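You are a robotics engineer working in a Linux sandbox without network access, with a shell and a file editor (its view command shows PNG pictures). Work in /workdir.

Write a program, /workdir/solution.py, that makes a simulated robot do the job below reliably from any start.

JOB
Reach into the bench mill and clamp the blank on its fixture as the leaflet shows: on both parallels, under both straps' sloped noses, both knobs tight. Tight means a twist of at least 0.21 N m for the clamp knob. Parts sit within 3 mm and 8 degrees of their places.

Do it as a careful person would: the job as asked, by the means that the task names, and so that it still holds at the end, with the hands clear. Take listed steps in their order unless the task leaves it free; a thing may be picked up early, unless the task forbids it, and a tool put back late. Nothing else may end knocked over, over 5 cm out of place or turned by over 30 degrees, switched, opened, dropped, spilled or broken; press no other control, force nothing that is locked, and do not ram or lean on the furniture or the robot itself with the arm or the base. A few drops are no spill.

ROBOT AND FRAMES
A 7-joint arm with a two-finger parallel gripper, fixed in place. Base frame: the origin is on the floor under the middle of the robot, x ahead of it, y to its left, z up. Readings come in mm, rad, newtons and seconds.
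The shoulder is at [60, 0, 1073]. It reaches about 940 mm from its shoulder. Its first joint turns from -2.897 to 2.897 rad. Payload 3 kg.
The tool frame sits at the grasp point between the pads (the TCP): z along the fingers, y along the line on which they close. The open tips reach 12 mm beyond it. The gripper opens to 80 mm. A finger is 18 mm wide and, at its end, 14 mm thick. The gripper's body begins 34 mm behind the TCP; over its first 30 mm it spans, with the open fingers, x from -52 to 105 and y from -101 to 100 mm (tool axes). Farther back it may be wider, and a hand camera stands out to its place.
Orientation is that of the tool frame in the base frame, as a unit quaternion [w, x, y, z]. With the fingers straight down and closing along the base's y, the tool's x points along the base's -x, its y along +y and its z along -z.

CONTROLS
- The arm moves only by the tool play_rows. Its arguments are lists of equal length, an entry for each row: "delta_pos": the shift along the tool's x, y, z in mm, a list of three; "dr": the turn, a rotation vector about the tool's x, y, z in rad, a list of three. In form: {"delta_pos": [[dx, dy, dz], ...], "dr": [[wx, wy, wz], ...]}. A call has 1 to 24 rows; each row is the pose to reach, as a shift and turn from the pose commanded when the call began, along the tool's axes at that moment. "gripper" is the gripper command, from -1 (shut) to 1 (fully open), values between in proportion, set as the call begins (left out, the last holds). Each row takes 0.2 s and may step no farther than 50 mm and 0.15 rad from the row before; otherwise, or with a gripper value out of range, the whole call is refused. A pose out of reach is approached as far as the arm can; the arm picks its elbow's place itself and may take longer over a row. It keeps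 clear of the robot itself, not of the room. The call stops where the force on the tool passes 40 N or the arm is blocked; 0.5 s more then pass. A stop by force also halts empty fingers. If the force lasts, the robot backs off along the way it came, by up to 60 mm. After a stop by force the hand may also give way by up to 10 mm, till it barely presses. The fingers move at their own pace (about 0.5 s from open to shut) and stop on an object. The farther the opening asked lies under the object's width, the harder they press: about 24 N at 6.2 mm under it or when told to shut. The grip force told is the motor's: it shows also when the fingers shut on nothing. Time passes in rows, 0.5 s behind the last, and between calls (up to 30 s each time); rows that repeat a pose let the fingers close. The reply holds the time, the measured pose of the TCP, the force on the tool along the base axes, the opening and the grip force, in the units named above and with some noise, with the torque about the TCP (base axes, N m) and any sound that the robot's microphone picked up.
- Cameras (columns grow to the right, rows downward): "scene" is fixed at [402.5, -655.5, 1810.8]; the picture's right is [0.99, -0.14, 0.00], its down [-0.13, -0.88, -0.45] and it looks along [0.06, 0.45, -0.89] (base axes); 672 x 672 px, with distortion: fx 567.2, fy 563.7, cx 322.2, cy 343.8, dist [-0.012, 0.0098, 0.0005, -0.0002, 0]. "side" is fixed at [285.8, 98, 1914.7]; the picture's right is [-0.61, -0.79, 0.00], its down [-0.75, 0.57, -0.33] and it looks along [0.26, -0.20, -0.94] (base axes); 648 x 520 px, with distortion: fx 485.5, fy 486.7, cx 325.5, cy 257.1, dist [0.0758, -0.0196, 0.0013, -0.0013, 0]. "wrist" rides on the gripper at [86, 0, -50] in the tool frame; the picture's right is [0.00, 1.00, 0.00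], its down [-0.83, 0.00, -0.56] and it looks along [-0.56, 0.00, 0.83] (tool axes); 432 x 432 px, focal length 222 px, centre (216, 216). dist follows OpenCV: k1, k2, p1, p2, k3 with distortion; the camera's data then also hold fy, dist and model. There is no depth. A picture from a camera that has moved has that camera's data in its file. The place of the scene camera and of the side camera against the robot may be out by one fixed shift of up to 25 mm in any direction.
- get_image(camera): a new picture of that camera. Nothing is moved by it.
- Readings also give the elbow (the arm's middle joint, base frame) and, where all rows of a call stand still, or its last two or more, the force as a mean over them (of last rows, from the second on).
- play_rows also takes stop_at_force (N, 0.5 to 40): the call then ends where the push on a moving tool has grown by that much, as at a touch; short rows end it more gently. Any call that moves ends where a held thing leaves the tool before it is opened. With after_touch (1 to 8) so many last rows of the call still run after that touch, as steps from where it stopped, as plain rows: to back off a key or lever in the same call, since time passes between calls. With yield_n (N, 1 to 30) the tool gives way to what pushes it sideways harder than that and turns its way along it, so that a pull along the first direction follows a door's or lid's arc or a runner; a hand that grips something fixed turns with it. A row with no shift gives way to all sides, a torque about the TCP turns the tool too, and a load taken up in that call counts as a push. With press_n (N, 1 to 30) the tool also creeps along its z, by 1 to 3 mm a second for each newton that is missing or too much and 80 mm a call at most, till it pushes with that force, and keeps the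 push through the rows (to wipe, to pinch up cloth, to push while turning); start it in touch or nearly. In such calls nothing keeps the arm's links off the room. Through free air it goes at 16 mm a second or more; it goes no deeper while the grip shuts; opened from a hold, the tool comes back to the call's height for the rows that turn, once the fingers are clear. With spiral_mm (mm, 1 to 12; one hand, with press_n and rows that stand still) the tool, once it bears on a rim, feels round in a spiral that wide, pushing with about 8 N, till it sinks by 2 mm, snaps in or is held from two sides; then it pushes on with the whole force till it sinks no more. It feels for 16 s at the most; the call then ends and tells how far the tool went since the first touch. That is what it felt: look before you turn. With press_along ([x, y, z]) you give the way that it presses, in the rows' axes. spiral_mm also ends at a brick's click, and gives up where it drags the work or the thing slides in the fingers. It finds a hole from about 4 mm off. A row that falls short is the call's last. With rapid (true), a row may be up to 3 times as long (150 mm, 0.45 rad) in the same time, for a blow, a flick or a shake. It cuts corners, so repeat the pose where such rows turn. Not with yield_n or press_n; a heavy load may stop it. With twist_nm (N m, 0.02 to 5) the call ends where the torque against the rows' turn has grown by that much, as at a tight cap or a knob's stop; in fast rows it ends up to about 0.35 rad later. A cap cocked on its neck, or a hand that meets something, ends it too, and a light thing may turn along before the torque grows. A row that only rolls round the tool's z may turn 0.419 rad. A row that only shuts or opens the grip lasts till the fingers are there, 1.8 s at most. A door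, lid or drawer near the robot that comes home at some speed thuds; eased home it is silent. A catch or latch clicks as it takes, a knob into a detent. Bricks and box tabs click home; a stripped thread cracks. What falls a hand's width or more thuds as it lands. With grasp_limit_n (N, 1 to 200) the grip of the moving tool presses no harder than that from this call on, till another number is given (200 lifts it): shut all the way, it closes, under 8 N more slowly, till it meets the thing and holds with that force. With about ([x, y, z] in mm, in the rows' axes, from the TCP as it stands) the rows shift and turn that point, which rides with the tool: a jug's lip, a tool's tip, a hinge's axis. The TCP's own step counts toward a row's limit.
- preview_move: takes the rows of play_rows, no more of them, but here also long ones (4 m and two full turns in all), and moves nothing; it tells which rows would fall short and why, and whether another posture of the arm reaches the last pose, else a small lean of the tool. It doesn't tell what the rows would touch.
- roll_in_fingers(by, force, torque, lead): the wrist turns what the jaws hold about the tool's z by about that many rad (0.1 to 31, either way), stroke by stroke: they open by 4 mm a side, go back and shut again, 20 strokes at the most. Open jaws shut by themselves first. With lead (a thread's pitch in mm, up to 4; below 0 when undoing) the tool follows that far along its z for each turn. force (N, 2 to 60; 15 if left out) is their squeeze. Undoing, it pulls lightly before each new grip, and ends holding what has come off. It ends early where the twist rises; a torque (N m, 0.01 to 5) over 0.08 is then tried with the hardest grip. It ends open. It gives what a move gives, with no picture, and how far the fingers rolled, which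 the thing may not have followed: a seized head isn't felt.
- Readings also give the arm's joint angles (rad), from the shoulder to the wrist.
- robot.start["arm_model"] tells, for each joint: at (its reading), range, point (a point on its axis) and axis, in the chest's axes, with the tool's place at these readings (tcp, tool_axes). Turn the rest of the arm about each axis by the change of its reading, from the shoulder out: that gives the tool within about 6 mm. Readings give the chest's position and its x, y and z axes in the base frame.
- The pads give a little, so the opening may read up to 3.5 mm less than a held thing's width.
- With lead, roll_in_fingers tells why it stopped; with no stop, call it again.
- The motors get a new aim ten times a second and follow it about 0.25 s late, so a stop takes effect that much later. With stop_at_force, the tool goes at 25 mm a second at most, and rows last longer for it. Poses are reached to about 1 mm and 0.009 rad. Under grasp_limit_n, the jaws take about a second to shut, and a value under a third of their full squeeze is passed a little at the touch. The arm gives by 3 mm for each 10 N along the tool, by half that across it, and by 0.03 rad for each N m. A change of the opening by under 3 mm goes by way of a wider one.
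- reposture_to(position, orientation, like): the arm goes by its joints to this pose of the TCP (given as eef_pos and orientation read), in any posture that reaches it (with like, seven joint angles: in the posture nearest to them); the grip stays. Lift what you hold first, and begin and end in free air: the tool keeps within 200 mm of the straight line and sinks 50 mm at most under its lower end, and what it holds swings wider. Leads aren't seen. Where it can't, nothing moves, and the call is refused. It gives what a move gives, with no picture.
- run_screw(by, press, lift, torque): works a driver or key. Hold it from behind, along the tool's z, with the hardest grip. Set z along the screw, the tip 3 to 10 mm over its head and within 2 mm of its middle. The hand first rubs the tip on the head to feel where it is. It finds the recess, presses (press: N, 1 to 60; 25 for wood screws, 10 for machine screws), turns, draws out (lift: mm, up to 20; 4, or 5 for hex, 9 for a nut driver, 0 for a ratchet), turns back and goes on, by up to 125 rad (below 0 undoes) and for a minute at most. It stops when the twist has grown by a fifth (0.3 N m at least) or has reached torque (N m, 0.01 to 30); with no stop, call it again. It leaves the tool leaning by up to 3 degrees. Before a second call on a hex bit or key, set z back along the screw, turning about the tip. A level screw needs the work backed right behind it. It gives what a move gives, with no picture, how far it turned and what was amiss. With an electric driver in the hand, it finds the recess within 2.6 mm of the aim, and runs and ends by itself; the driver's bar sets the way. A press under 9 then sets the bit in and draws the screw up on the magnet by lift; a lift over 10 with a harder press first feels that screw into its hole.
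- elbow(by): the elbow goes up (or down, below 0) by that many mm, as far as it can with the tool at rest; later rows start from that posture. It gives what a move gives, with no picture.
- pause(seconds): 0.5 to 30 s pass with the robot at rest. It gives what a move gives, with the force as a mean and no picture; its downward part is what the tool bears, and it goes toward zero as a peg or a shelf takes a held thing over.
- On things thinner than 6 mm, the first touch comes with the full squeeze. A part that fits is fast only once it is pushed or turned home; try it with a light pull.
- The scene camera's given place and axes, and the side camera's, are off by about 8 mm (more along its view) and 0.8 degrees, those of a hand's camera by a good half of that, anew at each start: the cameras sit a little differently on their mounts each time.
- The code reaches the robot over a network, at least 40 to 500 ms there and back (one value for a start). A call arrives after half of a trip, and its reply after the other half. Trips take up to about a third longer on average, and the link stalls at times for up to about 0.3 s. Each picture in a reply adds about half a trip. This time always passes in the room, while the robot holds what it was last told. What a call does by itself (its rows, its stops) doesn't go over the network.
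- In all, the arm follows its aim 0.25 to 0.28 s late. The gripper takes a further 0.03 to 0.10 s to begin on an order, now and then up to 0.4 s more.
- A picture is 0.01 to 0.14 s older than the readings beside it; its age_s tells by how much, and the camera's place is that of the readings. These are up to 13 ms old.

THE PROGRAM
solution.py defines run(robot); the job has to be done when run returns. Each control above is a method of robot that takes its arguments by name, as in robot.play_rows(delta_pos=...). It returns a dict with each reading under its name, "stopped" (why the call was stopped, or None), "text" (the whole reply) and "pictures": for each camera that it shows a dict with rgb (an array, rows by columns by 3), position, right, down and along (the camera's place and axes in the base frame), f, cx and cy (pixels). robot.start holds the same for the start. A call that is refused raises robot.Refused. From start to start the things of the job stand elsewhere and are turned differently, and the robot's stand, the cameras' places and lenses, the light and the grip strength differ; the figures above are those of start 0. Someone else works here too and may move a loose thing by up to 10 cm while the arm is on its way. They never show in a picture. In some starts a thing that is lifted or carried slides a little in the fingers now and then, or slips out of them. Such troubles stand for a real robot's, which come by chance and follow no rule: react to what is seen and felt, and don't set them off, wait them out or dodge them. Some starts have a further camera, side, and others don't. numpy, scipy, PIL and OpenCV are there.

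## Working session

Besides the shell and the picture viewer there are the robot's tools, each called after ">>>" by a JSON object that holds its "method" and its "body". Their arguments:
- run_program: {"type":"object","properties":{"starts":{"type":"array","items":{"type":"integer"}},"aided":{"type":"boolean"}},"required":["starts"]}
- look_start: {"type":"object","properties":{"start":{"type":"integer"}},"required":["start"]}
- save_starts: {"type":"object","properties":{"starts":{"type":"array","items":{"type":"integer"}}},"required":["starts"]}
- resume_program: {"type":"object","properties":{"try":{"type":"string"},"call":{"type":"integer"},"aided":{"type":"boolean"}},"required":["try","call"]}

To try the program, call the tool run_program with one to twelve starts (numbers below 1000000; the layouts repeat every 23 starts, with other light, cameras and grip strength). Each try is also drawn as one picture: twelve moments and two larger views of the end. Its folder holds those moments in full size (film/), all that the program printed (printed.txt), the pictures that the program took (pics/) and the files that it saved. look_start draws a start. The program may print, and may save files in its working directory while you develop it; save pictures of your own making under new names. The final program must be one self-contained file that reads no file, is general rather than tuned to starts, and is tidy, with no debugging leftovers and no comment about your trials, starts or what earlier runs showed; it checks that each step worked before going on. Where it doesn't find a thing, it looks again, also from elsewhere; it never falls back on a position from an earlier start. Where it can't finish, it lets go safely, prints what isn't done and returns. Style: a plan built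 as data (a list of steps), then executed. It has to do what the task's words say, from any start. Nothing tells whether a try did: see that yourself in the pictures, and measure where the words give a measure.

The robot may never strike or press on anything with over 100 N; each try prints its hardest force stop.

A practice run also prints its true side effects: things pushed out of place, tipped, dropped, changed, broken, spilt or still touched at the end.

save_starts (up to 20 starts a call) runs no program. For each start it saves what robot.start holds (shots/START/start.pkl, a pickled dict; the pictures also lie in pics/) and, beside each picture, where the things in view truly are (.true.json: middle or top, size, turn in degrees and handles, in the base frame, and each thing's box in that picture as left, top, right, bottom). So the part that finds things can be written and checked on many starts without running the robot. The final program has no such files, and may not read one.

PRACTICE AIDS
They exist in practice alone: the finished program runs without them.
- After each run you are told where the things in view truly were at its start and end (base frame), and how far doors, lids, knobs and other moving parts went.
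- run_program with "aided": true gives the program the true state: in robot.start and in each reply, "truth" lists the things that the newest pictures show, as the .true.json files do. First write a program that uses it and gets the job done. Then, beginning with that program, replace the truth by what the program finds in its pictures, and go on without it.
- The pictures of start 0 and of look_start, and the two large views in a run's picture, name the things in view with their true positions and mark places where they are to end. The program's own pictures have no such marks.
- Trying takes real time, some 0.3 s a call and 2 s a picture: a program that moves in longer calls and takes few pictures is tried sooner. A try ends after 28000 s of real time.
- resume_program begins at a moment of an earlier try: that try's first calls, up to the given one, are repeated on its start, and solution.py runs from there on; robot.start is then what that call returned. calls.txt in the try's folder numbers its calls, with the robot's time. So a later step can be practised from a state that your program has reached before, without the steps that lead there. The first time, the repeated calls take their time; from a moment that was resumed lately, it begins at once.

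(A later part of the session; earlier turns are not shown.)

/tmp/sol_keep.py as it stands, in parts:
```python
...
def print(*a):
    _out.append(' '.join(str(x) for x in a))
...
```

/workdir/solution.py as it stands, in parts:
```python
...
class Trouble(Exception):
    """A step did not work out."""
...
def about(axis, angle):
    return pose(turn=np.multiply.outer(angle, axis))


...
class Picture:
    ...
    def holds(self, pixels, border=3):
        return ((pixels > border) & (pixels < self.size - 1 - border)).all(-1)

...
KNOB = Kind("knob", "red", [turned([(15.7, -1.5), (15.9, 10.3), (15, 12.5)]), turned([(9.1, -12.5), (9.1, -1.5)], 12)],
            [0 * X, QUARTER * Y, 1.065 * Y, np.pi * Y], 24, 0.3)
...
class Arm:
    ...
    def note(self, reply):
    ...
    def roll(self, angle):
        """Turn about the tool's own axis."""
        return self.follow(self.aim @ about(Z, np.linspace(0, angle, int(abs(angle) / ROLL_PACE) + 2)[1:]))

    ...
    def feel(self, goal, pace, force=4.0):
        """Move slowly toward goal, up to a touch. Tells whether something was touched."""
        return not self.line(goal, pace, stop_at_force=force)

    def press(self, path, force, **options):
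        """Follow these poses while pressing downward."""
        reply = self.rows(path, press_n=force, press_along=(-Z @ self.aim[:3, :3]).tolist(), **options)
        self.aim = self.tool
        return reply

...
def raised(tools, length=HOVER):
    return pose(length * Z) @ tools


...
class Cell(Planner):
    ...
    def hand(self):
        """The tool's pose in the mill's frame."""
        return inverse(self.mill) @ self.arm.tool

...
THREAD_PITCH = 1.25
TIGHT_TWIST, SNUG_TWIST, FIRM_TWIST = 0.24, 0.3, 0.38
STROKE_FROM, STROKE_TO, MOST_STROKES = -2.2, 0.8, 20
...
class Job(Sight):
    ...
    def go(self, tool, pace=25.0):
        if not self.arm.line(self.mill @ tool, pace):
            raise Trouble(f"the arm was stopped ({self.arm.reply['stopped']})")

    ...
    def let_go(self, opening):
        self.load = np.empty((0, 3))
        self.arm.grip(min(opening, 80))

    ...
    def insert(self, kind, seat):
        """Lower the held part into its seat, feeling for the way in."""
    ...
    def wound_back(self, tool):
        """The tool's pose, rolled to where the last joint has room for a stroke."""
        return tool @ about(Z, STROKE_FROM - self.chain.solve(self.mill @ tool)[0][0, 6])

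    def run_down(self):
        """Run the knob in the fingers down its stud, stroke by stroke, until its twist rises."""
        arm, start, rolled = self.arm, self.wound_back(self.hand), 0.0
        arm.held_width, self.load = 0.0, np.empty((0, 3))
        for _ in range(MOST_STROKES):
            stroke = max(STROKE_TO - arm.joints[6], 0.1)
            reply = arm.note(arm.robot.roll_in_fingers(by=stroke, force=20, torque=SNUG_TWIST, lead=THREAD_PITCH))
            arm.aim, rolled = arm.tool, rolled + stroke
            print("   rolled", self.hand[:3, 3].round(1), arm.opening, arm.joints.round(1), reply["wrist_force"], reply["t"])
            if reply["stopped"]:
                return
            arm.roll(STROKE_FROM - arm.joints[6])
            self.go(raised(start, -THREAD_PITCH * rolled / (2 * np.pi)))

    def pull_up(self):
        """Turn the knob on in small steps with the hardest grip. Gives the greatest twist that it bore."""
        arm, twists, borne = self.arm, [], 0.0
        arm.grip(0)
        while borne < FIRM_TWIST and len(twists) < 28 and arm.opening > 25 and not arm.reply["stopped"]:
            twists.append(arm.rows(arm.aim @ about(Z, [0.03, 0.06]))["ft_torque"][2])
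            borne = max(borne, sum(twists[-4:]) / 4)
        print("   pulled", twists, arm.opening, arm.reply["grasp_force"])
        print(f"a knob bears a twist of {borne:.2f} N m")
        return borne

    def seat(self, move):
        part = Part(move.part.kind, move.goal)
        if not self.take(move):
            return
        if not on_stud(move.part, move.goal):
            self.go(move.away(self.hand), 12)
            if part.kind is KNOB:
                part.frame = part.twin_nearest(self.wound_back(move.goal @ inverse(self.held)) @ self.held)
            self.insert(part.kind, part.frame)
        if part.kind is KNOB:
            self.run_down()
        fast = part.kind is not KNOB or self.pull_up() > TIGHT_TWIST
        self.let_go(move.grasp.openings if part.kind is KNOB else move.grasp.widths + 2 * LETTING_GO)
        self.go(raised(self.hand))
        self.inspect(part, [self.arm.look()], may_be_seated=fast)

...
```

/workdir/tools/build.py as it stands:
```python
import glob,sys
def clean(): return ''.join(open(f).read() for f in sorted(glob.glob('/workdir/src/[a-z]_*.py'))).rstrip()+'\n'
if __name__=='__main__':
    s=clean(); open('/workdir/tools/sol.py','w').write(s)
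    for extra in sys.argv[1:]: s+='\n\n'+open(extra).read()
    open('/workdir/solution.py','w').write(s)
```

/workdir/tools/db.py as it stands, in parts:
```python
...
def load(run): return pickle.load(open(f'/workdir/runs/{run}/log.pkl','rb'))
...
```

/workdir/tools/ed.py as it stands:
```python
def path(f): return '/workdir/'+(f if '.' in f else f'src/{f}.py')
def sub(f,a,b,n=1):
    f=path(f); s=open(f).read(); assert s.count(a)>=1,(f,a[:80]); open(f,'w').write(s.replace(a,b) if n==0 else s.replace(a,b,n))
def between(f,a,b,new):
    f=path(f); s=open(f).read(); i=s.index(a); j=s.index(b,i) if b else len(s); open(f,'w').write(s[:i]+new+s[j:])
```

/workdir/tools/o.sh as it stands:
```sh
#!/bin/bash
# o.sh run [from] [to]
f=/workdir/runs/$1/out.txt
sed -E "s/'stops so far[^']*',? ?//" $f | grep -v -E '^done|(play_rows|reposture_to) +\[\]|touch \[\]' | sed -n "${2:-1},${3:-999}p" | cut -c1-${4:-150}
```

```bash
cd /workdir; cat src/g_cell.py src/h_sight.py
```

```text
# ------------------------------------------------------------------------------ getting about the mill

TRAVEL_MARGIN = 15.0
LOOSE_PARTS = box((-260, 600), (-1000, 1000), (BENCH - 30, BENCH + 12))
SURVEY_OF_FIXTURE = [((-110, 0, 270), 0, 0, 0), ((-10, 0, 150), 0, 0, 0), ((25, 0, 105), 0, -0.33, 0),
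                     ((-20, -70, 135), 0.5, -0.15, 0), ((-20, 70, 135), -0.5, -0.15, 0),
                     ((-40, 50, 120), QUARTER, -0.1, 0), ((0, 10, 90), QUARTER, -0.2, 0)]


class Cell(Planner):
    """The arm at the mill: knows where the mill is and finds ways around it."""

    def __init__(self, robot):
        self.arm = Arm(robot)
        super().__init__(self.arm.chain, np.eye(4))
        self.loose, self.seated, self.first_views = [], [], []
        self.load = np.empty((0, 3))

    def others(self, part=None):
        return [other.solid() for other in self.loose + self.seated if other is not part]

    def hand_at(self, position, heading, pitch=0.0, roll=0.0):
        return self.mill @ hand_pose(position, heading, pitch, roll)

    @property
    def hand(self):
        """The tool's pose in the mill's frame."""
        return inverse(self.mill) @ self.arm.tool

    def clearance(self, postures, solids, opening=None):
        """The least gap between the solids and the arm with its load, for each posture."""
        chain = self.arm.chain
        points = np.vstack([hand_points(self.arm.opening if opening is None else opening), self.load])
        return np.minimum(arm_gaps(chain, self.mill, postures, solids),
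                          gaps(inverse(self.mill) @ chain.forward(postures)[0], points, solids, 60))

    def waypoints(self, ends, postures):
        """Poses above both ends of a trip, and in front of the mill beside and between them."""
        rolls = np.clip(postures[:, 6], *(self.chain.limits[6] + (0.3, -0.3)))
        found, spots = [], set()
        for end, height in itertools.product(inverse(self.mill) @ ends, (60, 90, 120, 160, 210)):
            x, y, z = end[:3, 3].round()
            found += [self.mill @ raised(end, height - z)] if height > z + 5 else []
            spots |= {(x, y, height), *((front, beside, height) for front in (-105, -150) for beside in (y, np.clip(y, -130, 130)))}
        spots = apply(self.mill, sorted(spots))
        return found + [one for roll in rolls[:1 + (np.ptp(rolls) > 0.2)] for one in hand_pose(spots, self.chain.bearing(spots) - roll)]

    def passable(self, first, second, margins, solids, opening):
        """Whether the arm keeps the margins (at the start, on the way, at the end) between two postures."""
        postures = np.linspace(first, second, int(abs(first - second).max() / 0.06) + 8)
        needed = np.interp(np.linspace(0, 1, len(postures)), (0, 0.3, 0.7, 1), np.repeat(margins, (1, 2, 1))) - 3
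        if (self.clearance(postures, solids, opening) < needed).any():
            return False
        postures = self.chain.track(first, self.chain.forward(postures)[0])
        return (arm_gaps(self.chain, self.mill, postures, solids) > needed - 3).all()

    def route(self, goal, margin=TRAVEL_MARGIN, opening=None, least=7.0):
        """The postures on the shortest chain of joint moves to goal that keeps the margin, or at least `least`."""
        ends = np.array([self.arm.tool, goal])
        postures, room = self.chain.solve(ends)
        if room[1] < -JOINT_ROOM:
            return None
        postures[0] = self.arm.joints
        solids = self.furniture + self.others() + [LOOSE_PARTS]
        between, room = self.chain.solve(self.waypoints(ends, postures))
        postures = np.vstack([postures, between[(room > JOINT_ROOM) & (self.clearance(between, solids, opening) >= margin)]])
        margins = np.minimum(self.clearance(postures[:2], solids, opening), margin).tolist() + [margin] * len(between)
        places = (inverse(self.mill) @ self.chain.forward(postures)[0])[:, :3, 3]
        lengths = np.linalg.norm(places[:, None] - places, axis=2) + 20 * abs(postures[:, None, 6] - postures[:, 6])
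        tolls = np.r_[0, 0, 25 + 2 * (-105 - places[2:, 0]).clip(0) + 0.8 * (places[2:, 2] - 90).clip(0) * bool(len(self.load))]
        queue, done = [(0.0, 0.0, [0])], set()
        while queue:
            _, cost, path = heapq.heappop(queue)
            last = path[-1]
            if last in done or (last and not self.passable(*postures[path[-2:]], (margins[path[-2]], margin, margins[last]), solids, opening)):
                continue
            if last == 1:
                return list(postures[path])
            done.add(last)
            for index in set(range(len(postures))) - done:
                total = cost + tolls[index] + lengths[last, index]
                heapq.heappush(queue, (total + lengths[index, 1], total, path + [index]))
        return self.route(goal, margin / 2, opening, least) if margin / 2 > least else None

    def mind_elbow(self, posture):
        """Take the planned posture where the arm has strayed from it and has the room to change."""
        room = self.clearance(np.linspace(self.arm.joints, posture, 12), self.furniture + self.others() + [LOOSE_PARTS])
        if abs(self.arm.joints - posture).max() > 0.12 and room.min() > min(room[0], room[-1], 12) - 2:
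            self.arm.settle(posture)

    def travel(self, goal, margin=TRAVEL_MARGIN):
        postures = self.route(goal, margin, least=1.5)
        if postures is None:
            raise Trouble("no free way for the arm")
        for first, second in zip(postures, postures[1:]):
            if not self.arm.swing(first, second, 30 if len(self.load) else 40):
                raise Trouble(f"the arm was stopped on its way ({self.arm.reply['stopped']})")
            self.mind_elbow(second)

    def reachable(self, goals, margin=TRAVEL_MARGIN):
        """Those of the poses that the arm can take with the margin all round."""
        postures, room = self.arm.chain.solve(goals)
        fine = (room > JOINT_ROOM) & (self.clearance(postures, self.furniture + self.others()) >= margin)
        return [goal for goal, good in zip(goals, fine) if good]

    def spot_mill(self, pictures):
        """The mill's rough place from these pictures, else from new ones with the arm swung aside."""
        arm, first = self.arm, self.arm.joints
        for swing in (None, 0.6, -0.6, 0):
            if swing is not None:
                posture = np.array([first[0] + first[2] + swing, -0.6, 0, 2.3, 0, 1.4, 0])
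                arm.swing(arm.joints, posture)
                pictures = {camera: arm.look(camera) for camera in pictures}
            for some in (list(pictures.values()), *([one] for one in pictures.values())):
                place = rough_mill_place(some)
                if place is not None:
                    yield place

    def measure_fixture(self, place):
        """Look at the fixture from several sides; fit its place and the hand camera's mount to that."""
        self.mill, self.arm.mount[:] = mill_pose(place), 0
        pictures, shares = [], []
        for view in SURVEY_OF_FIXTURE:
            for goal in self.reachable([self.hand_at(*view)], 15):
                self.travel(goal, TRAVEL_MARGIN if pictures else 60)
                picture = self.arm.look()
                guess = search_fixture(picture, place, *((14, 0.015) if pictures else (60, 0.09)))
                mount = self.arm.mount.copy()
                better, shares = fit_fixture(pictures + [picture], [place] * len(pictures) + [guess], self.arm.mount)
                if min(shares) > 0.55:
                    pictures, place, self.mill = pictures + [picture], better, mill_pose(better)
                else:
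                    self.arm.mount[:] = mount
            if not pictures:
                return False
        self.first_views = pictures
        print(f"fixture at {place[:3].round(1)}, turned {np.degrees(place[3]):.1f} degrees, from {len(pictures)} views")
        return len(pictures) >= 4

    def find_fixture(self):
        start = self.arm.robot.start["pictures"]
        pictures = {camera: self.arm.as_picture(camera, data) for camera, data in start.items()}
        if not any(self.measure_fixture(place) for place in self.spot_mill(pictures)):
            raise Trouble("the fixture was not found")


# ----------------------------------------------------------------------------- keeping track of parts

ON_BENCH = box((-230, 320), (-700, 700), (BENCH - 10, 0))
SURVEY_OF_BENCH = [[hand_pose((x, side * y, z), side * heading, pitch) for x, y, z, heading, pitch in views]
                   for views in ([(-100, 260, 200, 0, 0), (-130, 250, 160, 0.3, 0.1), (-170, 250, 130, 0.4, 0.2)],
                                 [(-100, 400, 110, 0, 0), (-100, 340, 110, 0.4, 0.1), (-130, 290, 110, 0.7, 0.2)],
                                 [(-170, 130, 110, QUARTER, -0.2), (-170, 60, 110, 0.8, -0.2)],
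                                 [(20, 340, 60, 0, 0.2), (-40, 330, 60, 0.2, 0.3), (-120, 300, 60, 0.3, 0.4)])
                   for side in (1, -1)]
SURVEY_OF_TRAY = [[hand_pose((x, side * y, z), side * heading, pitch) for x, y, z, heading, pitch in views]
                  for views in ([(-120, 110, 150, 0.3, 0), (-120, 70, 150, 0.3, 0), (-130, 50, 180, 0, 0)],
                                [(40, 60, 130, 0.5, 0.3), (20, 40, 150, 0.4, 0.3), (0, 20, 170, 0.2, 0.3)])
                  for side in (1, -1)]
INSIDE_MILL = (-140, -194, -48), (220, 195, 90)
ABOVE_BENCH = (-220, -600, BENCH + 3), (260, 600, BENCH + 55)
CLEARLY_SEEN, SOMETHING_THERE = 0.52, 0.3
EDGE_STAGES = [(5, False), (3, False), *FINE_STAGES]


def lies_in(part, seat):
    """Whether the ends of a part's axes are where the seat has them."""
    ends = np.diag(part.kind.half)[[2] if part.kind is KNOB else [0, 2]]
    ends = np.vstack([ends, -ends])
    return np.linalg.norm(apply(part.twin_nearest(seat), ends) - apply(seat, ends), axis=1).max() < 3.4


class Sight(Cell):
    """Knows where the parts are."""

    def free_seats(self, kind):
        return [seat for seat in SEATS[kind] if not any(part.kind is kind and apart(part.frame, seat)[0] < 8 for part in self.seated)]

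    def lying(self, kind):
        return [part for part in self.loose if part.kind is kind]

    def missing(self, kind):
        return len(self.free_seats(kind)) > len(self.lying(kind))

    def in_view(self, picture, part):
        """The share of a part that the picture would show."""
        points = apply(part.frame, part.kind.points)
        seen = picture.holds(picture.project(apply(self.mill, points))) & ~picture.behind_fingers(apply(self.mill, points))
        return np.mean(seen & ~hidden(apply(inverse(self.mill), picture.eye()), points, MILL_BODY + [self.leaflet]))

    def observe(self, picture):
        """Bring the list of parts on the bench up to date with a picture."""
        found = find_parts(picture, self.mill, MILL_BODY + [BACK_OF_BENCH, self.leaflet], ON_BENCH)
        found = [part for part in found if self.in_view(picture, part) > 0.6
                 and not any(old.pinned and part.near(old) for old in self.loose)]
        for old in self.loose:
            if not old.pinned and self.in_view(picture, old) > 0.6:
                start = self.mill @ old.frame
                frame, share = fit_part([picture], old.kind, start, pose(start[:3, 3]), ON_A_LEVEL, EDGE_STAGES)
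                if share > max([0.5] + [part.share + 0.15 for part in found if part.near(old)]):
                    found = [part for part in found if not part.near(old)] + [Part(old.kind, inverse(self.mill) @ frame, share)]
        kept = [old for old in self.loose if old.pinned or self.in_view(picture, old) < 0.95]
        for part in sorted(found, key=lambda part: part.share):
            part.range = np.linalg.norm(apply(self.mill, part.centre) - picture.eye()) / self.in_view(picture, part) ** 2
            better = [old for old in self.loose if part.near(old) and old.range < 0.6 * part.range
                      and np.linalg.norm(old.centre - part.centre) < 5]
            kept = (better or [part])[:1] + [old for old in kept if not part.near(old)]
        kept.sort(key=lambda part: not part.pinned)
        self.loose = [part for kind in KINDS for part in [part for part in kept if part.kind is kind][:len(self.free_seats(kind))]]

    def look_from(self, views):
        """A picture from the first of these views that the arm can get to."""
        for goal in self.reachable(self.mill @ views)[:6]:
            if self.route(goal):
                with contextlib.suppress(Trouble):
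                    self.travel(goal)
                return self.arm.look()
        return None

    def close_look(self, part, taken):
        """A near picture of a part, from a side that the pictures taken show least."""
        heading, pitch, back, aside = lattice(np.arange(12) * np.pi / 6, (-0.6, -0.3, 0, 0.3), (70, 100, 140), (0, 50, -50)).T
        tools = hand_pose(part.centre, heading, pitch) @ pose(np.c_[0 * back, aside, -back])
        eyes = (tools @ CAMERA_IN_TOOL)[:, :3, 3]
        sights = unit(eyes - part.centre)
        costs = 0.003 * back + 0.001 * abs(aside) + 0.08 * abs(heading_of(tools) - heading_of(self.hand))
        costs += np.max([0 * back, *(sights @ unit(apply(inverse(self.mill), other.eye()) - part.centre) for other in taken)], 0).clip(0.4)
        corners = part.centre + 0.7 * (apply(part.frame, part.kind.points[::8]) - part.centre)
        costs += 2 * np.any([behind(eyes, corners, planes) for planes in self.furniture + self.others(part)], 0).mean(1)
        return self.look_from(tools[np.argsort(costs)[:200]])

    def survey(self):
        """Picture the empty mill; find the leaflet's stand, and the parts in front of the mill and on both sides."""
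        self.first_views += filter(None, map(self.look_from, SURVEY_OF_TRAY))
        self.observe(self.first_views[0])
        for views in SURVEY_OF_BENCH[1::-1]:
            picture = self.look_from(views)
            if picture is not None and views is SURVEY_OF_BENCH[0]:
                self.leaflet = find_leaflet(picture, self.mill, self.leaflet)
            if picture is not None:
                self.observe(picture)

    def close_looks(self, part, pictures, count):
        """These near pictures of a part that is not in the lists, with more added up to the count."""
        self.loose.append(part)
        for _ in range(count - len(pictures)):
            pictures = pictures + list(filter(None, [self.close_look(part, pictures)]))
        self.loose.remove(part)
        return pictures

    def inspect(self, part, near, far=(), may_be_seated=True):
        """Look at a part from near, from two sides. Note it as seated, as lying where it is seen, or not at all."""
        near = self.close_looks(part, near, 2)
        if not near:
            return
        before, part = part, pin_down([*near, *far], self.mill, part)
        print("   seen", describe(inverse(before.frame) @ part.frame), round(part.share, 2))
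        seats = [seat for seat in self.free_seats(part.kind) if may_be_seated and lies_in(part, seat)]
        if part.share > CLEARLY_SEEN:
            (self.seated if seats else self.loose).append(part)
        if not seats: print("   NOT SEATED", describe(part.frame))

    def locate(self, kind, clues, region, solids):
        """Find a part that lies any way at all from clues: pictures, each with its evidence of such a part."""
        for picture, evidence in clues:
            for part in self.loose + self.seated:
                if part.kind.colour == kind.colour or kind.colour == "steel":
                    outline = filled(picture.project(apply(self.mill @ part.frame, 1.15 * part.kind.corners)), evidence.shape)
                    evidence[(cv2.dilate(outline, np.ones((9, 9))) > 0) & (evidence > 0)] = 0
        part, pictures = find_fallen(clues, self.mill, kind, region, solids)
        if part is not None:
            print("   rough", describe(part.frame))
            self.inspect(part, [], pictures[:2], kind is not KNOB)

    def search_mill(self, kind):
        """Take the first pictures of the mill again, and look for a part where they have changed."""
        clues = []
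        for before in self.first_views:
            picture = self.look_from((inverse(self.mill) @ before.tool)[None])
            if picture is not None:
                evidence = changes(picture, before, self.mill[2, 3] - 20) if kind.colour == "steel" else picture.likeness[kind.colour]
                clues.append((picture, 2 * evidence - 1))
        self.locate(kind, clues, INSIDE_MILL, MILL_BODY[:2] + MILL_BODY[4:6] + FIXTURE_BODY[:2])

    def locate_on_bench(self, kind, pictures, region):
        solids = MILL_BODY + [BACK_OF_BENCH, self.leaflet]
        clues = [(picture, colour_evidence(picture, self.mill, kind.colour, solids, ON_BENCH)) for picture in pictures]
        self.locate(kind, clues, region, solids + [BENCH_TOP])

    def search_bench(self, kind):
        """Look at the bench from one place after another, the nearest first."""
        pictures = []
        for picture in filter(None, map(self.look_from, sorted(SURVEY_OF_BENCH, key=lambda views: apart(views[0], self.hand)[0]))):
            self.observe(picture)
            if not self.missing(kind):
                return
            pictures.append(picture)
        self.locate_on_bench(kind, pictures, ABOVE_BENCH)

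    def search(self, kind):
        """Look for the missing parts of a kind, first where the hand is."""
        x, y, _ = self.hand[:3, 3]
        self.arm.grip(80)
        for place in (self.search_mill, self.search_bench)[::1 if x > -160 and abs(y) < 215 else -1]:
            if self.missing(kind):
                place(kind)

    def look_again(self, part):
        """See what has become of a part that may have moved."""
        if part.pinned or part.in_mill:
            self.loose.remove(part)
        if not part.in_mill:
            self.observe(self.arm.look())

    def find_again(self, part):
        """The part as a new picture shows it, in the turn nearest to the known one; None if it lies otherwise."""
        if part.pinned:
            return part
        picture = self.arm.look()
        self.observe(picture)
        for again in self.lying(part.kind):
            frame = again.twin_nearest(part.frame)
            gap, angle = apart(frame, part.frame)
            if gap < 12 and angle < 0.25:
                again.frame = frame
                return again
        if self.missing(part.kind) and edge_support(picture, part.kind, (self.mill @ part.frame)[None], 4)[0] > SOMETHING_THERE:
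            self.locate_on_bench(part.kind, self.close_looks(part, [picture], 3), (part.centre - 40, part.centre + 40))
        return None
```

```bash
cd /workdir; cat tools/x_drag.py | head -30; echo ----; cat /tmp/k1.py | head -40; python3 - <<'E'
import pickle
log=pickle.load(open('/workdir/runs/029_start106/log.pkl','rb'))
print(log[350][2]['text'][:900]); 
for i,(n,k,r) in enumerate(log):
    if n=='roll_in_fingers': print(i,r['t'],round(r['t']-log[i-1][2]['t'],1),k['by'],r['eef_pos'],[l for l in r['text'].split('\n') if 'roll' in l][:2])
E
```

```text
def run(robot):
    cell = Cell(robot); cell.find_fixture(); arm=cell.arm; M=cell.mill
    def tr(name,near):
        r=robot.get_image(camera='wrist'); T=r['truth']; T=T['things'] if isinstance(T,dict) else T
        T=[t for t in T if name in t['name']]
        t=min(T,key=lambda t:np.linalg.norm(apply(inverse(M),t['centre'])[:2]-near)); c=apply(inverse(M),t['centre'])
        print('  ',name,c.round(1),round(t['yaw']-np.degrees(turn_of(M)[2])),'tilt',t['tilt']); return c,np.radians(t['yaw'])-turn_of(M)[2]
    arm.grip(0)
    for name,near,top,tests in (('strap',(-114,-406),14,[(4,0,0,0),(10,0,0,QUARTER),(8,20,0.5,0)]),('blank',(-123,356),22,[(5,0,0,0),(12,0,0,np.pi),(12,30,0.4,QUARTER)]),('parallel',(-31,401),24,[(6,0,0,0),(6,28,0.4,0),(6,28,0,0.5),(6,28,0,QUARTER),(6,0,0,QUARTER)])):
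        c=np.r_[near,0]
        for N,off,pitch,ang in tests:
            cell.travel(cell.hand_at((c[0],c[1],0),0.5,0.0)); c,yaw=tr(name,c[:2])
            if name=='parallel' and np.cos(yaw)>0: yaw+=np.pi
            T=hand_pose((0,0,0),0.5,pitch); tip=apply(T,[-9 if pitch<0 else 9 if pitch>0 else 0,0,12])
            T=shifted(T,np.r_[(c+off*direction(yaw))[:2],BENCH+top+8]-tip)
            arm.line(M@T); arm.line(M@shifted(T,-14*Z),3,stop_at_force=2); z0=arm.tool[2,3]
            d=M[:3,:3]@direction(yaw+ang); A=arm.aim
            r=arm.rows([A]*3+[shifted(A,d*k*3) for k in range(1,11)]+[shifted(A,d*30)]*2,press_n=N,press_along=(-Z@A[:3,:3]).tolist())
            F=np.array(r['wrist_force']); print(name,N,off,pitch,round(ang,2),'Fz',F[2],'Fd',round(F@d,1),'moved',((arm.tool[:3,3]-A[:3,3])@d).round(1),'dz',round(arm.tool[2,3]-z0,1),r['stopped'],r['t'])
            arm.aim=arm.tool; arm.line(shifted(arm.tool,50*Z))
        cell.travel(cell.hand_at((c[0],c[1],0),0.5,0.0)); tr(name,c[:2])
----
from db import *
run='027_start91'; log=load(run)
call=[i for i,l in enumerate(log) if isinstance(l[2],dict) and l[2].get('t',0)>=122.6][0]
j=restore(run,call+1,log)
for part in j.lying(PARALLEL):
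    print(describe(part.frame)); o=j.others(part)
    g=grasps_on(part, np.arange(-6, 7) * 0.125, (0, 5, 10, 16)); g=j.possible(g[(g.pads>0.3)&(g.widths<55)],part,o,40)
    costs,goals=j.seating(part,g,SEATS[PARALLEL],o)
    for i in range(0,len(g),4): print('  ',hp(part.frame@g.holds[i]),g.costs[i].round(1),costs[i].round(1))
    f=next_grasps(PARALLEL,PARALLEL.rests[0]); print(j.costs_at(part.frame[None],f,o),[hp(part.frame@h) for h in f.holds])
    for m in j.seat_moves(part,SEATS[PARALLEL],o): print(m.cost,hp(m.tool),j.route(j.mill@m.away(m.tool),opening=m.grasp.openings) is not None)
t: 739.3
eef_pos: [620.9, 35.9, 924.1]
orientation: [0.003, 0.349, 0.937, -0.002]
wrist_force: [0.2, -0.7, -0.7]
mean force: [0.05, 0.18, 0.0]
ft_torque: [0.01, 0.05, 0.0]
width: 48.6
grasp_force: 0.0
joint angles: [0.248, 0.243, -0.185, 2.169, 0.058, 0.731, 0.738]
elbow: [213.9, 23.9, 1358.6]
chest position: [0.0, 0.0, 1072.9]
chest axes: [[1.0, 0.0, 0.0], [0.0, 1.0, 0.0], [0.0, 0.0, 1.0]]
fingers rolled: 3.072
strokes: 2
269 501.6 7.9 2.942 [619.9, 162.2, 917.8] ['fingers rolled: 2.95']
272 514.4 8.5 2.926 [620.0, 162.5, 917.9] ['fingers rolled: 2.932']
275 527.5 8.8 2.8819999999999997 [619.4, 162.3, 916.6] ['fingers rolled: 2.88']
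278 540.3 8.5 2.8819999999999997 [619.2, 162.4, 916.9] ['fingers rolled: 2.88']
281 553.1 8.5 2.88 [620.4, 161.5, 915.9] ['fingers rolled: 2.88']
284 566.1 8.7 2.877 [620.0, 162.1, 915.3] ['fingers rolled: 2.88']
287 578.9 8.5 2.872 [619.8, 162.2, 913.5] ['fingers rolled: 2.88']
290 591.8 8.6 2.872 [619.9, 162.1, 913.7] ['fingers rolled: 2.88']
293 604.5 8.5 2.87 [619.6, 162.1, 913.2] ['fingers rolled: 2.862']
296 617.3 8.5 2.87 [620.0, 161.9, 912.6] ['fingers rolled: 2.862']
299 629.9 8.3 2.8579999999999997 [619.9, 162.3, 912.6] ['fingers rolled: 2.862']
302 650.5 16.3 2.8659999999999997 [620.4, 162.1, 911.5] ['fingers rolled: 2.182']
350 739.3 7.9 3.067 [620.9, 35.9, 924.1] ['fingers rolled: 3.072']
353 746.9 3.3 2.9619999999999997 [620.6, 37.3, 919.9] ['fingers rolled: 0.0']
517 1045.0 7.9 3.0620000000000003 [619.6, 38.3, 919.2] ['fingers rolled: 3.054']
520 1057.6 8.1 2.957 [619.5, 38.5, 918.7] ['fingers rolled: 2.95']
523 1070.5 8.6 2.949 [619.8, 38.3, 918.6] ['fingers rolled: 2.95']
526 1083.3 8.5 2.942 [618.9, 38.9, 917.6] ['fingers rolled: 2.95']
529 1096.3 8.7 2.928 [619.7, 38.0, 916.6] ['fingers rolled: 2.932']
532 1108.9 8.2 2.926 [619.2, 38.5, 917.9] ['fingers rolled: 2.932']
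535 1121.8 8.5 2.931 [619.6, 38.5, 915.7] ['fingers rolled: 2.932']
538 1134.6 8.4 2.917 [619.3, 38.7, 915.2] ['fingers rolled: 2.915']
541 1147.4 8.5 2.9210000000000003 [619.6, 38.3, 915.3] ['fingers rolled: 2.915']
544 1159.9 8.3 2.917 [617.7, 38.7, 914.7] ['fingers rolled: 2.915']
547 1172.8 8.6 2.9139999999999997 [620.1, 38.2, 913.0] ['fingers rolled: 2.915']
550 1194.3 17.3 2.917 [620.5, 38.2, 913.7] ['fingers rolled: 2.443']
```

```bash
cd /workdir; cp -r src /tmp/src_bak5; cat > /tmp/e.py <<'E'
from ed import *
between('i_job','    def run_down(self):','    def pull_up(self):','''    def start_thread(self, seat):
        """Give the knob its first half turn without letting go, until a light pull shows that it holds."""
        arm, start = self.arm, self.hand
        for _ in range(4):
            arm.press(arm.aim @ about(Z, np.linspace(0, STROKE_TO - arm.joints[6], 14)), 4)
            print("   started", (self.hand - start)[:3, 3].round(1), arm.opening, arm.reply["wrist_force"], arm.reply["ft_torque"], arm.reply["stopped"])
            turned = self.hand
            caught = arm.feel(self.mill @ raised(turned, 6), 1.5, 3)
            print("   tugged", caught, (self.hand - start)[:3, 3].round(1), arm.opening, arm.reply["wrist_force"])
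            if caught:
                return self.go(turned)
            arm.roll(STROKE_FROM - arm.joints[6])
            self.go(raised(start, 20))
            self.insert(KNOB, seat)
        raise Trouble("the thread does not catch")

    def run_down(self):
        """Run the knob down its stud, stroke by stroke, until its twist rises."""
        arm, start, rolled = self.arm, self.wound_back(self.hand), 0.0
        self.let_go(arm.opening + 16)
        for _ in range(MOST_STROKES):
            arm.roll(STROKE_FROM - arm.joints[6])
            self.go(raised(start, -THREAD_PITCH * rolled / (2 * np.pi)))
            stroke = STROKE_TO - arm.joints[6]
            reply = arm.note(arm.robot.roll_in_fingers(by=stroke, force=20, torque=SNUG_TWIST, lead=THREAD_PITCH))
            arm.aim, rolled = arm.tool, rolled + stroke
            print("   rolled", self.hand[:3, 3].round(1), arm.opening, arm.joints.round(1), reply["wrist_force"], reply["t"])
            if reply["stopped"]:
                return

''')
sub('i_job','''            self.insert(part.kind, part.frame)
        if part.kind is KNOB:
''','''            self.insert(part.kind, part.frame)
            if part.kind is KNOB:
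                self.start_thread(part.frame)
        if part.kind is KNOB:
''')
E
PYTHONPATH=$PYTHONPATH:tools python3 /tmp/e.py; python3 tools/build.py tools/logwrap.py; grep -n "def raised" -A4 src/*.py; grep -n "def on_stud" -A5 src/*.py; python3 -c "import ast;ast.parse(open('solution.py').read())"
```

```text
src/f_plan.py:141:def raised(tools, length=HOVER):
src/f_plan.py-142-    return pose(length * Z) @ tools
src/f_plan.py-143-
src/f_plan.py-144-
src/f_plan.py-145-def along_wall(tools, length=HOVER):
src/f_plan.py:51:def on_stud(part, seat):
src/f_plan.py-52-    """Whether a part is a knob that sits on this seat's stud, tight or not."""
src/f_plan.py-53-    offset = part.centre - seat[:3, 3]
src/f_plan.py-54-    return part.kind is KNOB and part.upright and np.hypot(*offset[:2]) < 4 and -3 < offset[2] < 12
src/f_plan.py-55-
src/f_plan.py-56-
```

>>> {"method": "run_program", "body": {"starts": [106,108,109,110], "aided": true}}

```text
start 106: the program ran to its end; ended at 937 s after 409 calls; force stops 0; side effects: none; picture: runs/030_start106/film.png
truly, at the start (base frame, mm): short blank middle [553.0, 396.0, 751.0], turned 4.0 degrees; short parallel middle [416.0, 351.0, 752.0], turned -103.0 degrees; clamp strap middle [470.0, -211.0, 747.0], turned 46.0 degrees; short parallel middle [703.0, 349.0, 752.0], turned -93.0 degrees; clamp strap middle [542.0, -155.0, 747.0], turned -68.0 degrees; clamp knob middle [738.0, -154.0, 752.0], turned 29.0 degrees; clamp knob middle [668.0, -250.0, 752.0], turned -7.0 degrees
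truly, at the end (base frame, mm): short blank middle [619.0, 101.0, 868.0], turned 90.0 degrees; short parallel middle [637.0, 100.0, 845.0], turned -90.0 degrees; clamp strap middle [620.0, 162.0, 886.0], turned 90.0 degrees; short parallel middle [603.0, 99.0, 845.0], turned -90.0 degrees; clamp strap middle [619.0, 38.0, 886.0], turned -90.0 degrees; clamp knob middle [620.0, 38.0, 905.0], turned -140.0 degrees; clamp knob middle [620.0, 162.0, 905.0], turned -91.0 degrees
done: the hand clear

start 108: the program ran to its end; ended at 1132 s after 426 calls; force stops 0; side effects: none; picture: runs/030_start108/film.png
truly, at the start (base frame, mm): short blank middle [866.0, 278.0, 751.0], turned -107.0 degrees; short parallel middle [626.0, 128.0, 752.0], turned 47.0 degrees; clamp strap middle [350.0, -169.0, 747.0], turned 102.0 degrees; clamp strap middle [463.0, -276.0, 747.0], turned -37.0 degrees; clamp knob middle [419.0, -375.0, 752.0], turned -169.0 degrees; clamp knob middle [619.0, -397.0, 752.0], turned 173.0 degrees
truly, at the end (base frame, mm): short blank middle [650.0, -85.0, 868.0], turned -136.0 degrees; short parallel middle [663.0, -97.0, 845.0], turned 45.0 degrees; clamp strap middle [694.0, -42.0, 886.0], turned 45.0 degrees; short parallel middle [639.0, -73.0, 845.0], turned -135.0 degrees; clamp strap middle [608.0, -128.0, 886.0], turned -135.0 degrees; clamp knob middle [694.0, -41.0, 905.0], turned -160.0 degrees; clamp knob middle [607.0, -129.0, 905.0], turned 55.0 degrees
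done: the hand clear

start 109: the program ran to its end; ended at 1259 s after 553 calls; force stops 0; side effects: fx parallel1 on the floor; picture: runs/030_start109/film.png
truly, at the start (base frame, mm): short blank middle [163.0, 720.0, 751.0], turned 163.0 degrees; short parallel middle [306.0, 719.0, 752.0], turned -94.0 degrees; clamp strap middle [843.0, 142.0, 747.0], turned 13.0 degrees; short parallel middle [241.0, 560.0, 752.0], turned -123.0 degrees; clamp strap middle [659.0, 245.0, 747.0], turned 83.0 degrees; clamp knob middle [896.0, 302.0, 752.0], turned -122.0 degrees; clamp knob middle [713.0, 120.0, 752.0], turned 75.0 degrees
truly, at the end (base frame, mm): short blank middle [509.0, 510.0, 867.0], turned 135.0 degrees; short parallel middle [497.0, 497.0, 845.0], turned -45.0 degrees; clamp strap middle [465.0, 553.0, 886.0], turned 133.0 degrees; short parallel middle [12.0, 592.0, 6.0], turned 86.0 degrees; clamp strap middle [553.0, 466.0, 886.0], turned -44.0 degrees; clamp knob middle [553.0, 465.0, 905.0], turned -152.0 degrees; clamp knob middle [465.0, 553.0, 905.0], turned -104.0 degrees
done: the hand clear

start 110: the program ran to its end; ended at 946 s after 387 calls; force stops 0; side effects: none; picture: runs/030_start110/film.png
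truly, at the start (base frame, mm): short blank middle [593.0, 572.0, 751.0], turned -9.0 degrees; short parallel middle [625.0, 484.0, 752.0], turned -23.0 degrees; clamp strap middle [625.0, -310.0, 747.0], turned 50.0 degrees; short parallel middle [433.0, 479.0, 752.0], turned 112.0 degrees; clamp strap middle [778.0, -101.0, 747.0], turned 54.0 degrees; clamp knob middle [642.0, -51.0, 752.0], turned -87.0 degrees; clamp knob middle [469.0, -111.0, 752.0], turned -2.0 degrees
truly, at the end (base frame, mm): short blank middle [620.0, 201.0, 868.0], turned -90.0 degrees; short parallel middle [603.0, 201.0, 845.0], turned -90.0 degrees; clamp strap middle [620.0, 138.0, 886.0], turned -90.0 degrees; short parallel middle [637.0, 200.0, 845.0], turned 90.0 degrees; clamp strap middle [621.0, 261.0, 886.0], turned 90.0 degrees; clamp knob middle [620.0, 138.0, 905.0], turned 143.0 degrees; clamp knob middle [620.0, 262.0, 905.0], turned -129.0 degrees
done: the hand clear
```

```bash
cd /workdir; grep -h -E "started|tugged|bears" runs/030_*/out.txt | cut -c1-140; tools/o.sh 030_start109 1 75 170
```

```text
   #231 play_rows stopped in row 3: it sank and bears again, or is held from two sides ['the tool went since the first touch: [-1.3, 0.0, 0.
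   started [ 1.2 -1.2 -0.4] 31.3 [3.0, -3.0, 2.1] [-0.29, 0.06, 0.0] None
   tugged True [ 1.2 -1.2 -0.4] 31.3 [3.4, -0.6, -0.2]
a knob bears a twist of 0.39 N m
   started [-0.2  0.2 -0.5] 31.3 [-1.1, -0.4, 3.5] [0.07, -0.18, -0.02] None
   tugged True [-0.2  0.2 -0.5] 31.3 [-0.1, 1.3, -0.8]
a knob bears a twist of 0.43 N m
   #259 play_rows stopped in row 3: it sank and bears again, or is held from two sides ['the tool went since the first touch: [1.8, 0.9, 0.0
   started [-0.5 -0.1 -0.8] 31.4 [2.5, -1.3, 3.5] [-0.04, 0.11, -0.04] None
   tugged True [-0.4 -0.  -0.8] 31.4 [0.3, -0.2, 1.1]
a knob bears a twist of 0.46 N m
   started [ 0.1 -0.2 -0.3] 31.5 [-1.7, 0.0, 3.2] [0.22, -0.16, -0.05] None
   tugged True [ 0.1 -0.2 -0.3] 31.5 [-0.3, -0.7, -0.7]
a knob bears a twist of 0.38 N m
   started [-0.1 -0.2 -0.7] 31.2 [-2.6, -1.3, 3.5] [0.42, -0.03, -0.01] None
   tugged True [-0.1 -0.2 -0.7] 31.2 [0.1, 0.5, 0.4]
a knob bears a twist of 0.40 N m
   started [ 0.5 -0.4 -0.6] 31.2 [1.8, 0.4, 2.7] [-0.02, 0.06, 0.0] None
   tugged True [ 0.5 -0.4 -0.6] 31.2 [1.1, -0.9, 0.6]
a knob bears a twist of 0.47 N m
   #181 play_rows stopped in row 3: it sank and bears again, or is held from two sides ['the tool went since the first touch: [0.8, -1.3, -0
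   started [-2.1  1.  -0.7] 31.1 [-5.7, -1.0, 0.4] [0.02, -0.01, -0.02] None
   tugged True [-2.1  1.  -0.7] 31.1 [-5.3, -0.9, 2.6]
a knob bears a twist of 0.44 N m
   started [ 1.4 -0.9 -0.5] 31.3 [2.1, -1.1, 3.8] [-0.26, 0.01, -0.01] None
   tugged True [ 1.4 -0.9 -0.5] 31.3 [1.3, -1.9, -0.1]
a knob bears a twist of 0.42 N m
fixture at [509.3 509.3 839.4], turned 44.9 degrees, from 7 views
carry parallel [  4. 291. -88.] [  0. 320. -88.] 15 w 76.0 t 53.3
   refined [ 0.7 -0.7  0. ] [0.  0.  0.6] 0.72
   gripped 75.9 39.8
   brought 75.9 [0.  0.3 0. ] [ 2.2  0.  -0. ] 0.59
   lowered [0.2 0.2 0.2] [-0.1  0.1 -0. ] [-1.4, 0.5, 0.2]
seat parallel [  1. 320. -88.] [17.  0.  5.] 5 w 12.0 t 83.0
   refined [-1.3  1.2  0. ] [-0.  -0.  -0.3] 0.56
   gripped 11.8 40.2
   brought 11.7 [ 0.3  0.  -3. ] [-0.   2.2 -0. ] 0.69
   lowered [0.1 0.  1.4] [ 0.1  0.2 -0.2] [0.8, -0.4, -0.3]
   alikes [0.59, 0.58, 0.65, 0.68]
   seen [-0.4 -0.7 -0.8] [-2.5  0.7 -1.2] 0.68
carry parallel [-153.  225.  -88.] [-120.  280.  -88.] 15 w 12.0 t 129.6
   refined [0.1 0.2 0. ] [ 0.  -0.   1.8] 0.52
   gripped 11.8 39.6
   #89 play_rows stopped in row 8: the held thing left the tool ['heard: thud, thud']
   LOST parallel after 7.6 at [-138.  308.  -19.]
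a parallel slipped out of the fingers
   rough [-230.6   24.5 -135.1] [-19.2  33.6  89.6]
   alikes [0.28, 0.28, 0.27, 0.3]
   seen [-4.3  1.1 -1. ] [-0.3 -3.2  0.8] 0.3
   NOT SEATED [-231.4   20.4 -133.4] [-16.7  31.   90.7]
   rough [-222.3 -493.7  -81. ] [ 48.6  59.7 -81.7]
   alikes [0.19, 0.18, 0.12, 0.16]
   seen [-0.4  0.2 -1.3] [-2.2 -0.3  0.4] 0.19
   NOT SEATED [-222.1 -492.3  -81.1] [ 46.9  60.6 -80.1]
   rough [-222.7 -465.4  -86.8] [ 118.1 -115.5    7.3]
   alikes [0.18, 0.21, 0.13, 0.21]
   seen [-2.6  0.3  4.7] [-178.2   -0.5    0.8] 0.21
   NOT SEATED [-223.6 -464.1  -91.9] [-15.2  -7.4 -88.2]
   rough [17.6 -0.2  6.1] [-5.5 -4.6 89.8]
   alikes [0.63, 0.64, 0.72, 0.73]
   seen [ 0.2  1.  -1.5] [ 5.9 -0.7 -0.3] 0.73
   NOT SEATED [16.8 -0.   4.6] [-0.3 -0.5 89.6]
seat parallel [17. -0.  5.] [-17.   0.   5.] 8 w 12.0 t 511.1
   refined [0. 0. 0.] [ 0.  0. -0.] 0.73
   gripped 11.8 39.7
   brought 11.8 [-1.   0.  -0.9] [ 0.   1.3 -0. ] 0.7
   lowered [-0.2  0.2  5.4] [-0.1 -0.1  0.1] [0.5, -0.7, -0.7]
   #303 play_rows  ['the tool went since the first touch: [0.0, -1.1, -0.6]']
   spiral [-1.5  0.3 -1.4] [-0.8  0.4  0.6] [-0.6, 1.0, 5.5]
   alikes [0.63, 0.61, 0.66, 0.67]
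   seen [ 0.1  0.7 -0.3] [-2.3  0.3  0.2] 0.67
seat blank [-96. 394. -89.] [ 0.  0. 28.] 0 w 48.0 t 570.9
   refined [-0.2 -0.2 -0. ] [ 0.  -0.   0.2] 0.58
   gripped 47.8 39.8
   brought 47.8 [ 0.8  0.  -4.3] [ 0.  -0.4  0. ] 0.8
   lowered [-0.4 -0.4  8.6] [-0.  -0.4 -0. ] [0.1, -0.6, -2.6]
   #330 play_rows  ['the tool went since the first touch: [-1.9, 0.1, -0.1]']
   spiral [ 1.3  0.6 -0.7] [ 0.2 -0.5 -0. ] [1.6, 2.7, 6.6]
   alikes [0.72, 0.71]
   seen [ 0.2 -0.4 -1.4] [ 7.2 -0.1  0. ] 0.72
seat strap [ -23. -495.  -93.] [ 0. 62. 46.] 10 w 24.0 t 635.0
   refined [-0.4  0.3 -0. ] [-0.  -0.   1.2] 0.86
   gripped 24.1 39.8
   brought 24.1 [ 0.  -0.  -0.1] [-0.  -0.2 -0. ] 0.62
   lowered [-0.8  0.6  3.7] [-0.2 -0.2 -0.1] [0.8, -0.4, -1.9]
   #354 play_rows  ['the tool went since the first touch: [-0.6, -0.8, 0.1]']
   spiral [-0.2 -0.7 -0. ] [-0.4 -0.  -1.7] [-4.3, -5.3, 5.2]
   alikes [0.69, 0.69, 0.56, 0.55, 0.56, 0.56, 0.48, 0.51]
   seen [-0.  -0.6  0.4] [ 0.8 -0.  -2. ] 0.69
seat strap [ -81. -293.  -93.] [  0. -62.  46.] 19 w 24.0 t 699.5
   refined [ 0. -0. -0.] [ 0.  -0.  -0.6] 0.92
   gripped 23.5 39.8
   brought 23.5 [-0.9 -0.   0.1] [-0.   1.1 -0. ] 0.74
   lowered [-0.8 -0.5  0.5] [0.  0.1 0. ] [0.5, 0.1, -0.6]
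   alikes [0.69, 0.7, 0.55, 0.59, 0.57, 0.57, 0.54, 0.57]
   seen [ 0.9 -0.6  0.5] [ 0.3 -0.1 -0.2] 0.7
seat knob [-130. -419.  -87.] [ 0. 62. 65.] 7 w 32.0 t 751.0
   refined [ 0.6 -0.9  0. ] [0.  0.  3.7] 0.91
   gripped 31.2 40.4
   brought 31.2 [ 0.1 -0.1  0.2] [-0.4 -0.7  0. ] 0.68
   lowered [-0.  -0.1  7.6] [-0.  -0.1  0.2] [0.7, 0.8, 0.1]
   started [-0.1 -0.2 -0.7] 31.2 [-2.6, -1.3, 3.5] [0.42, -0.03, -0.01] None
```

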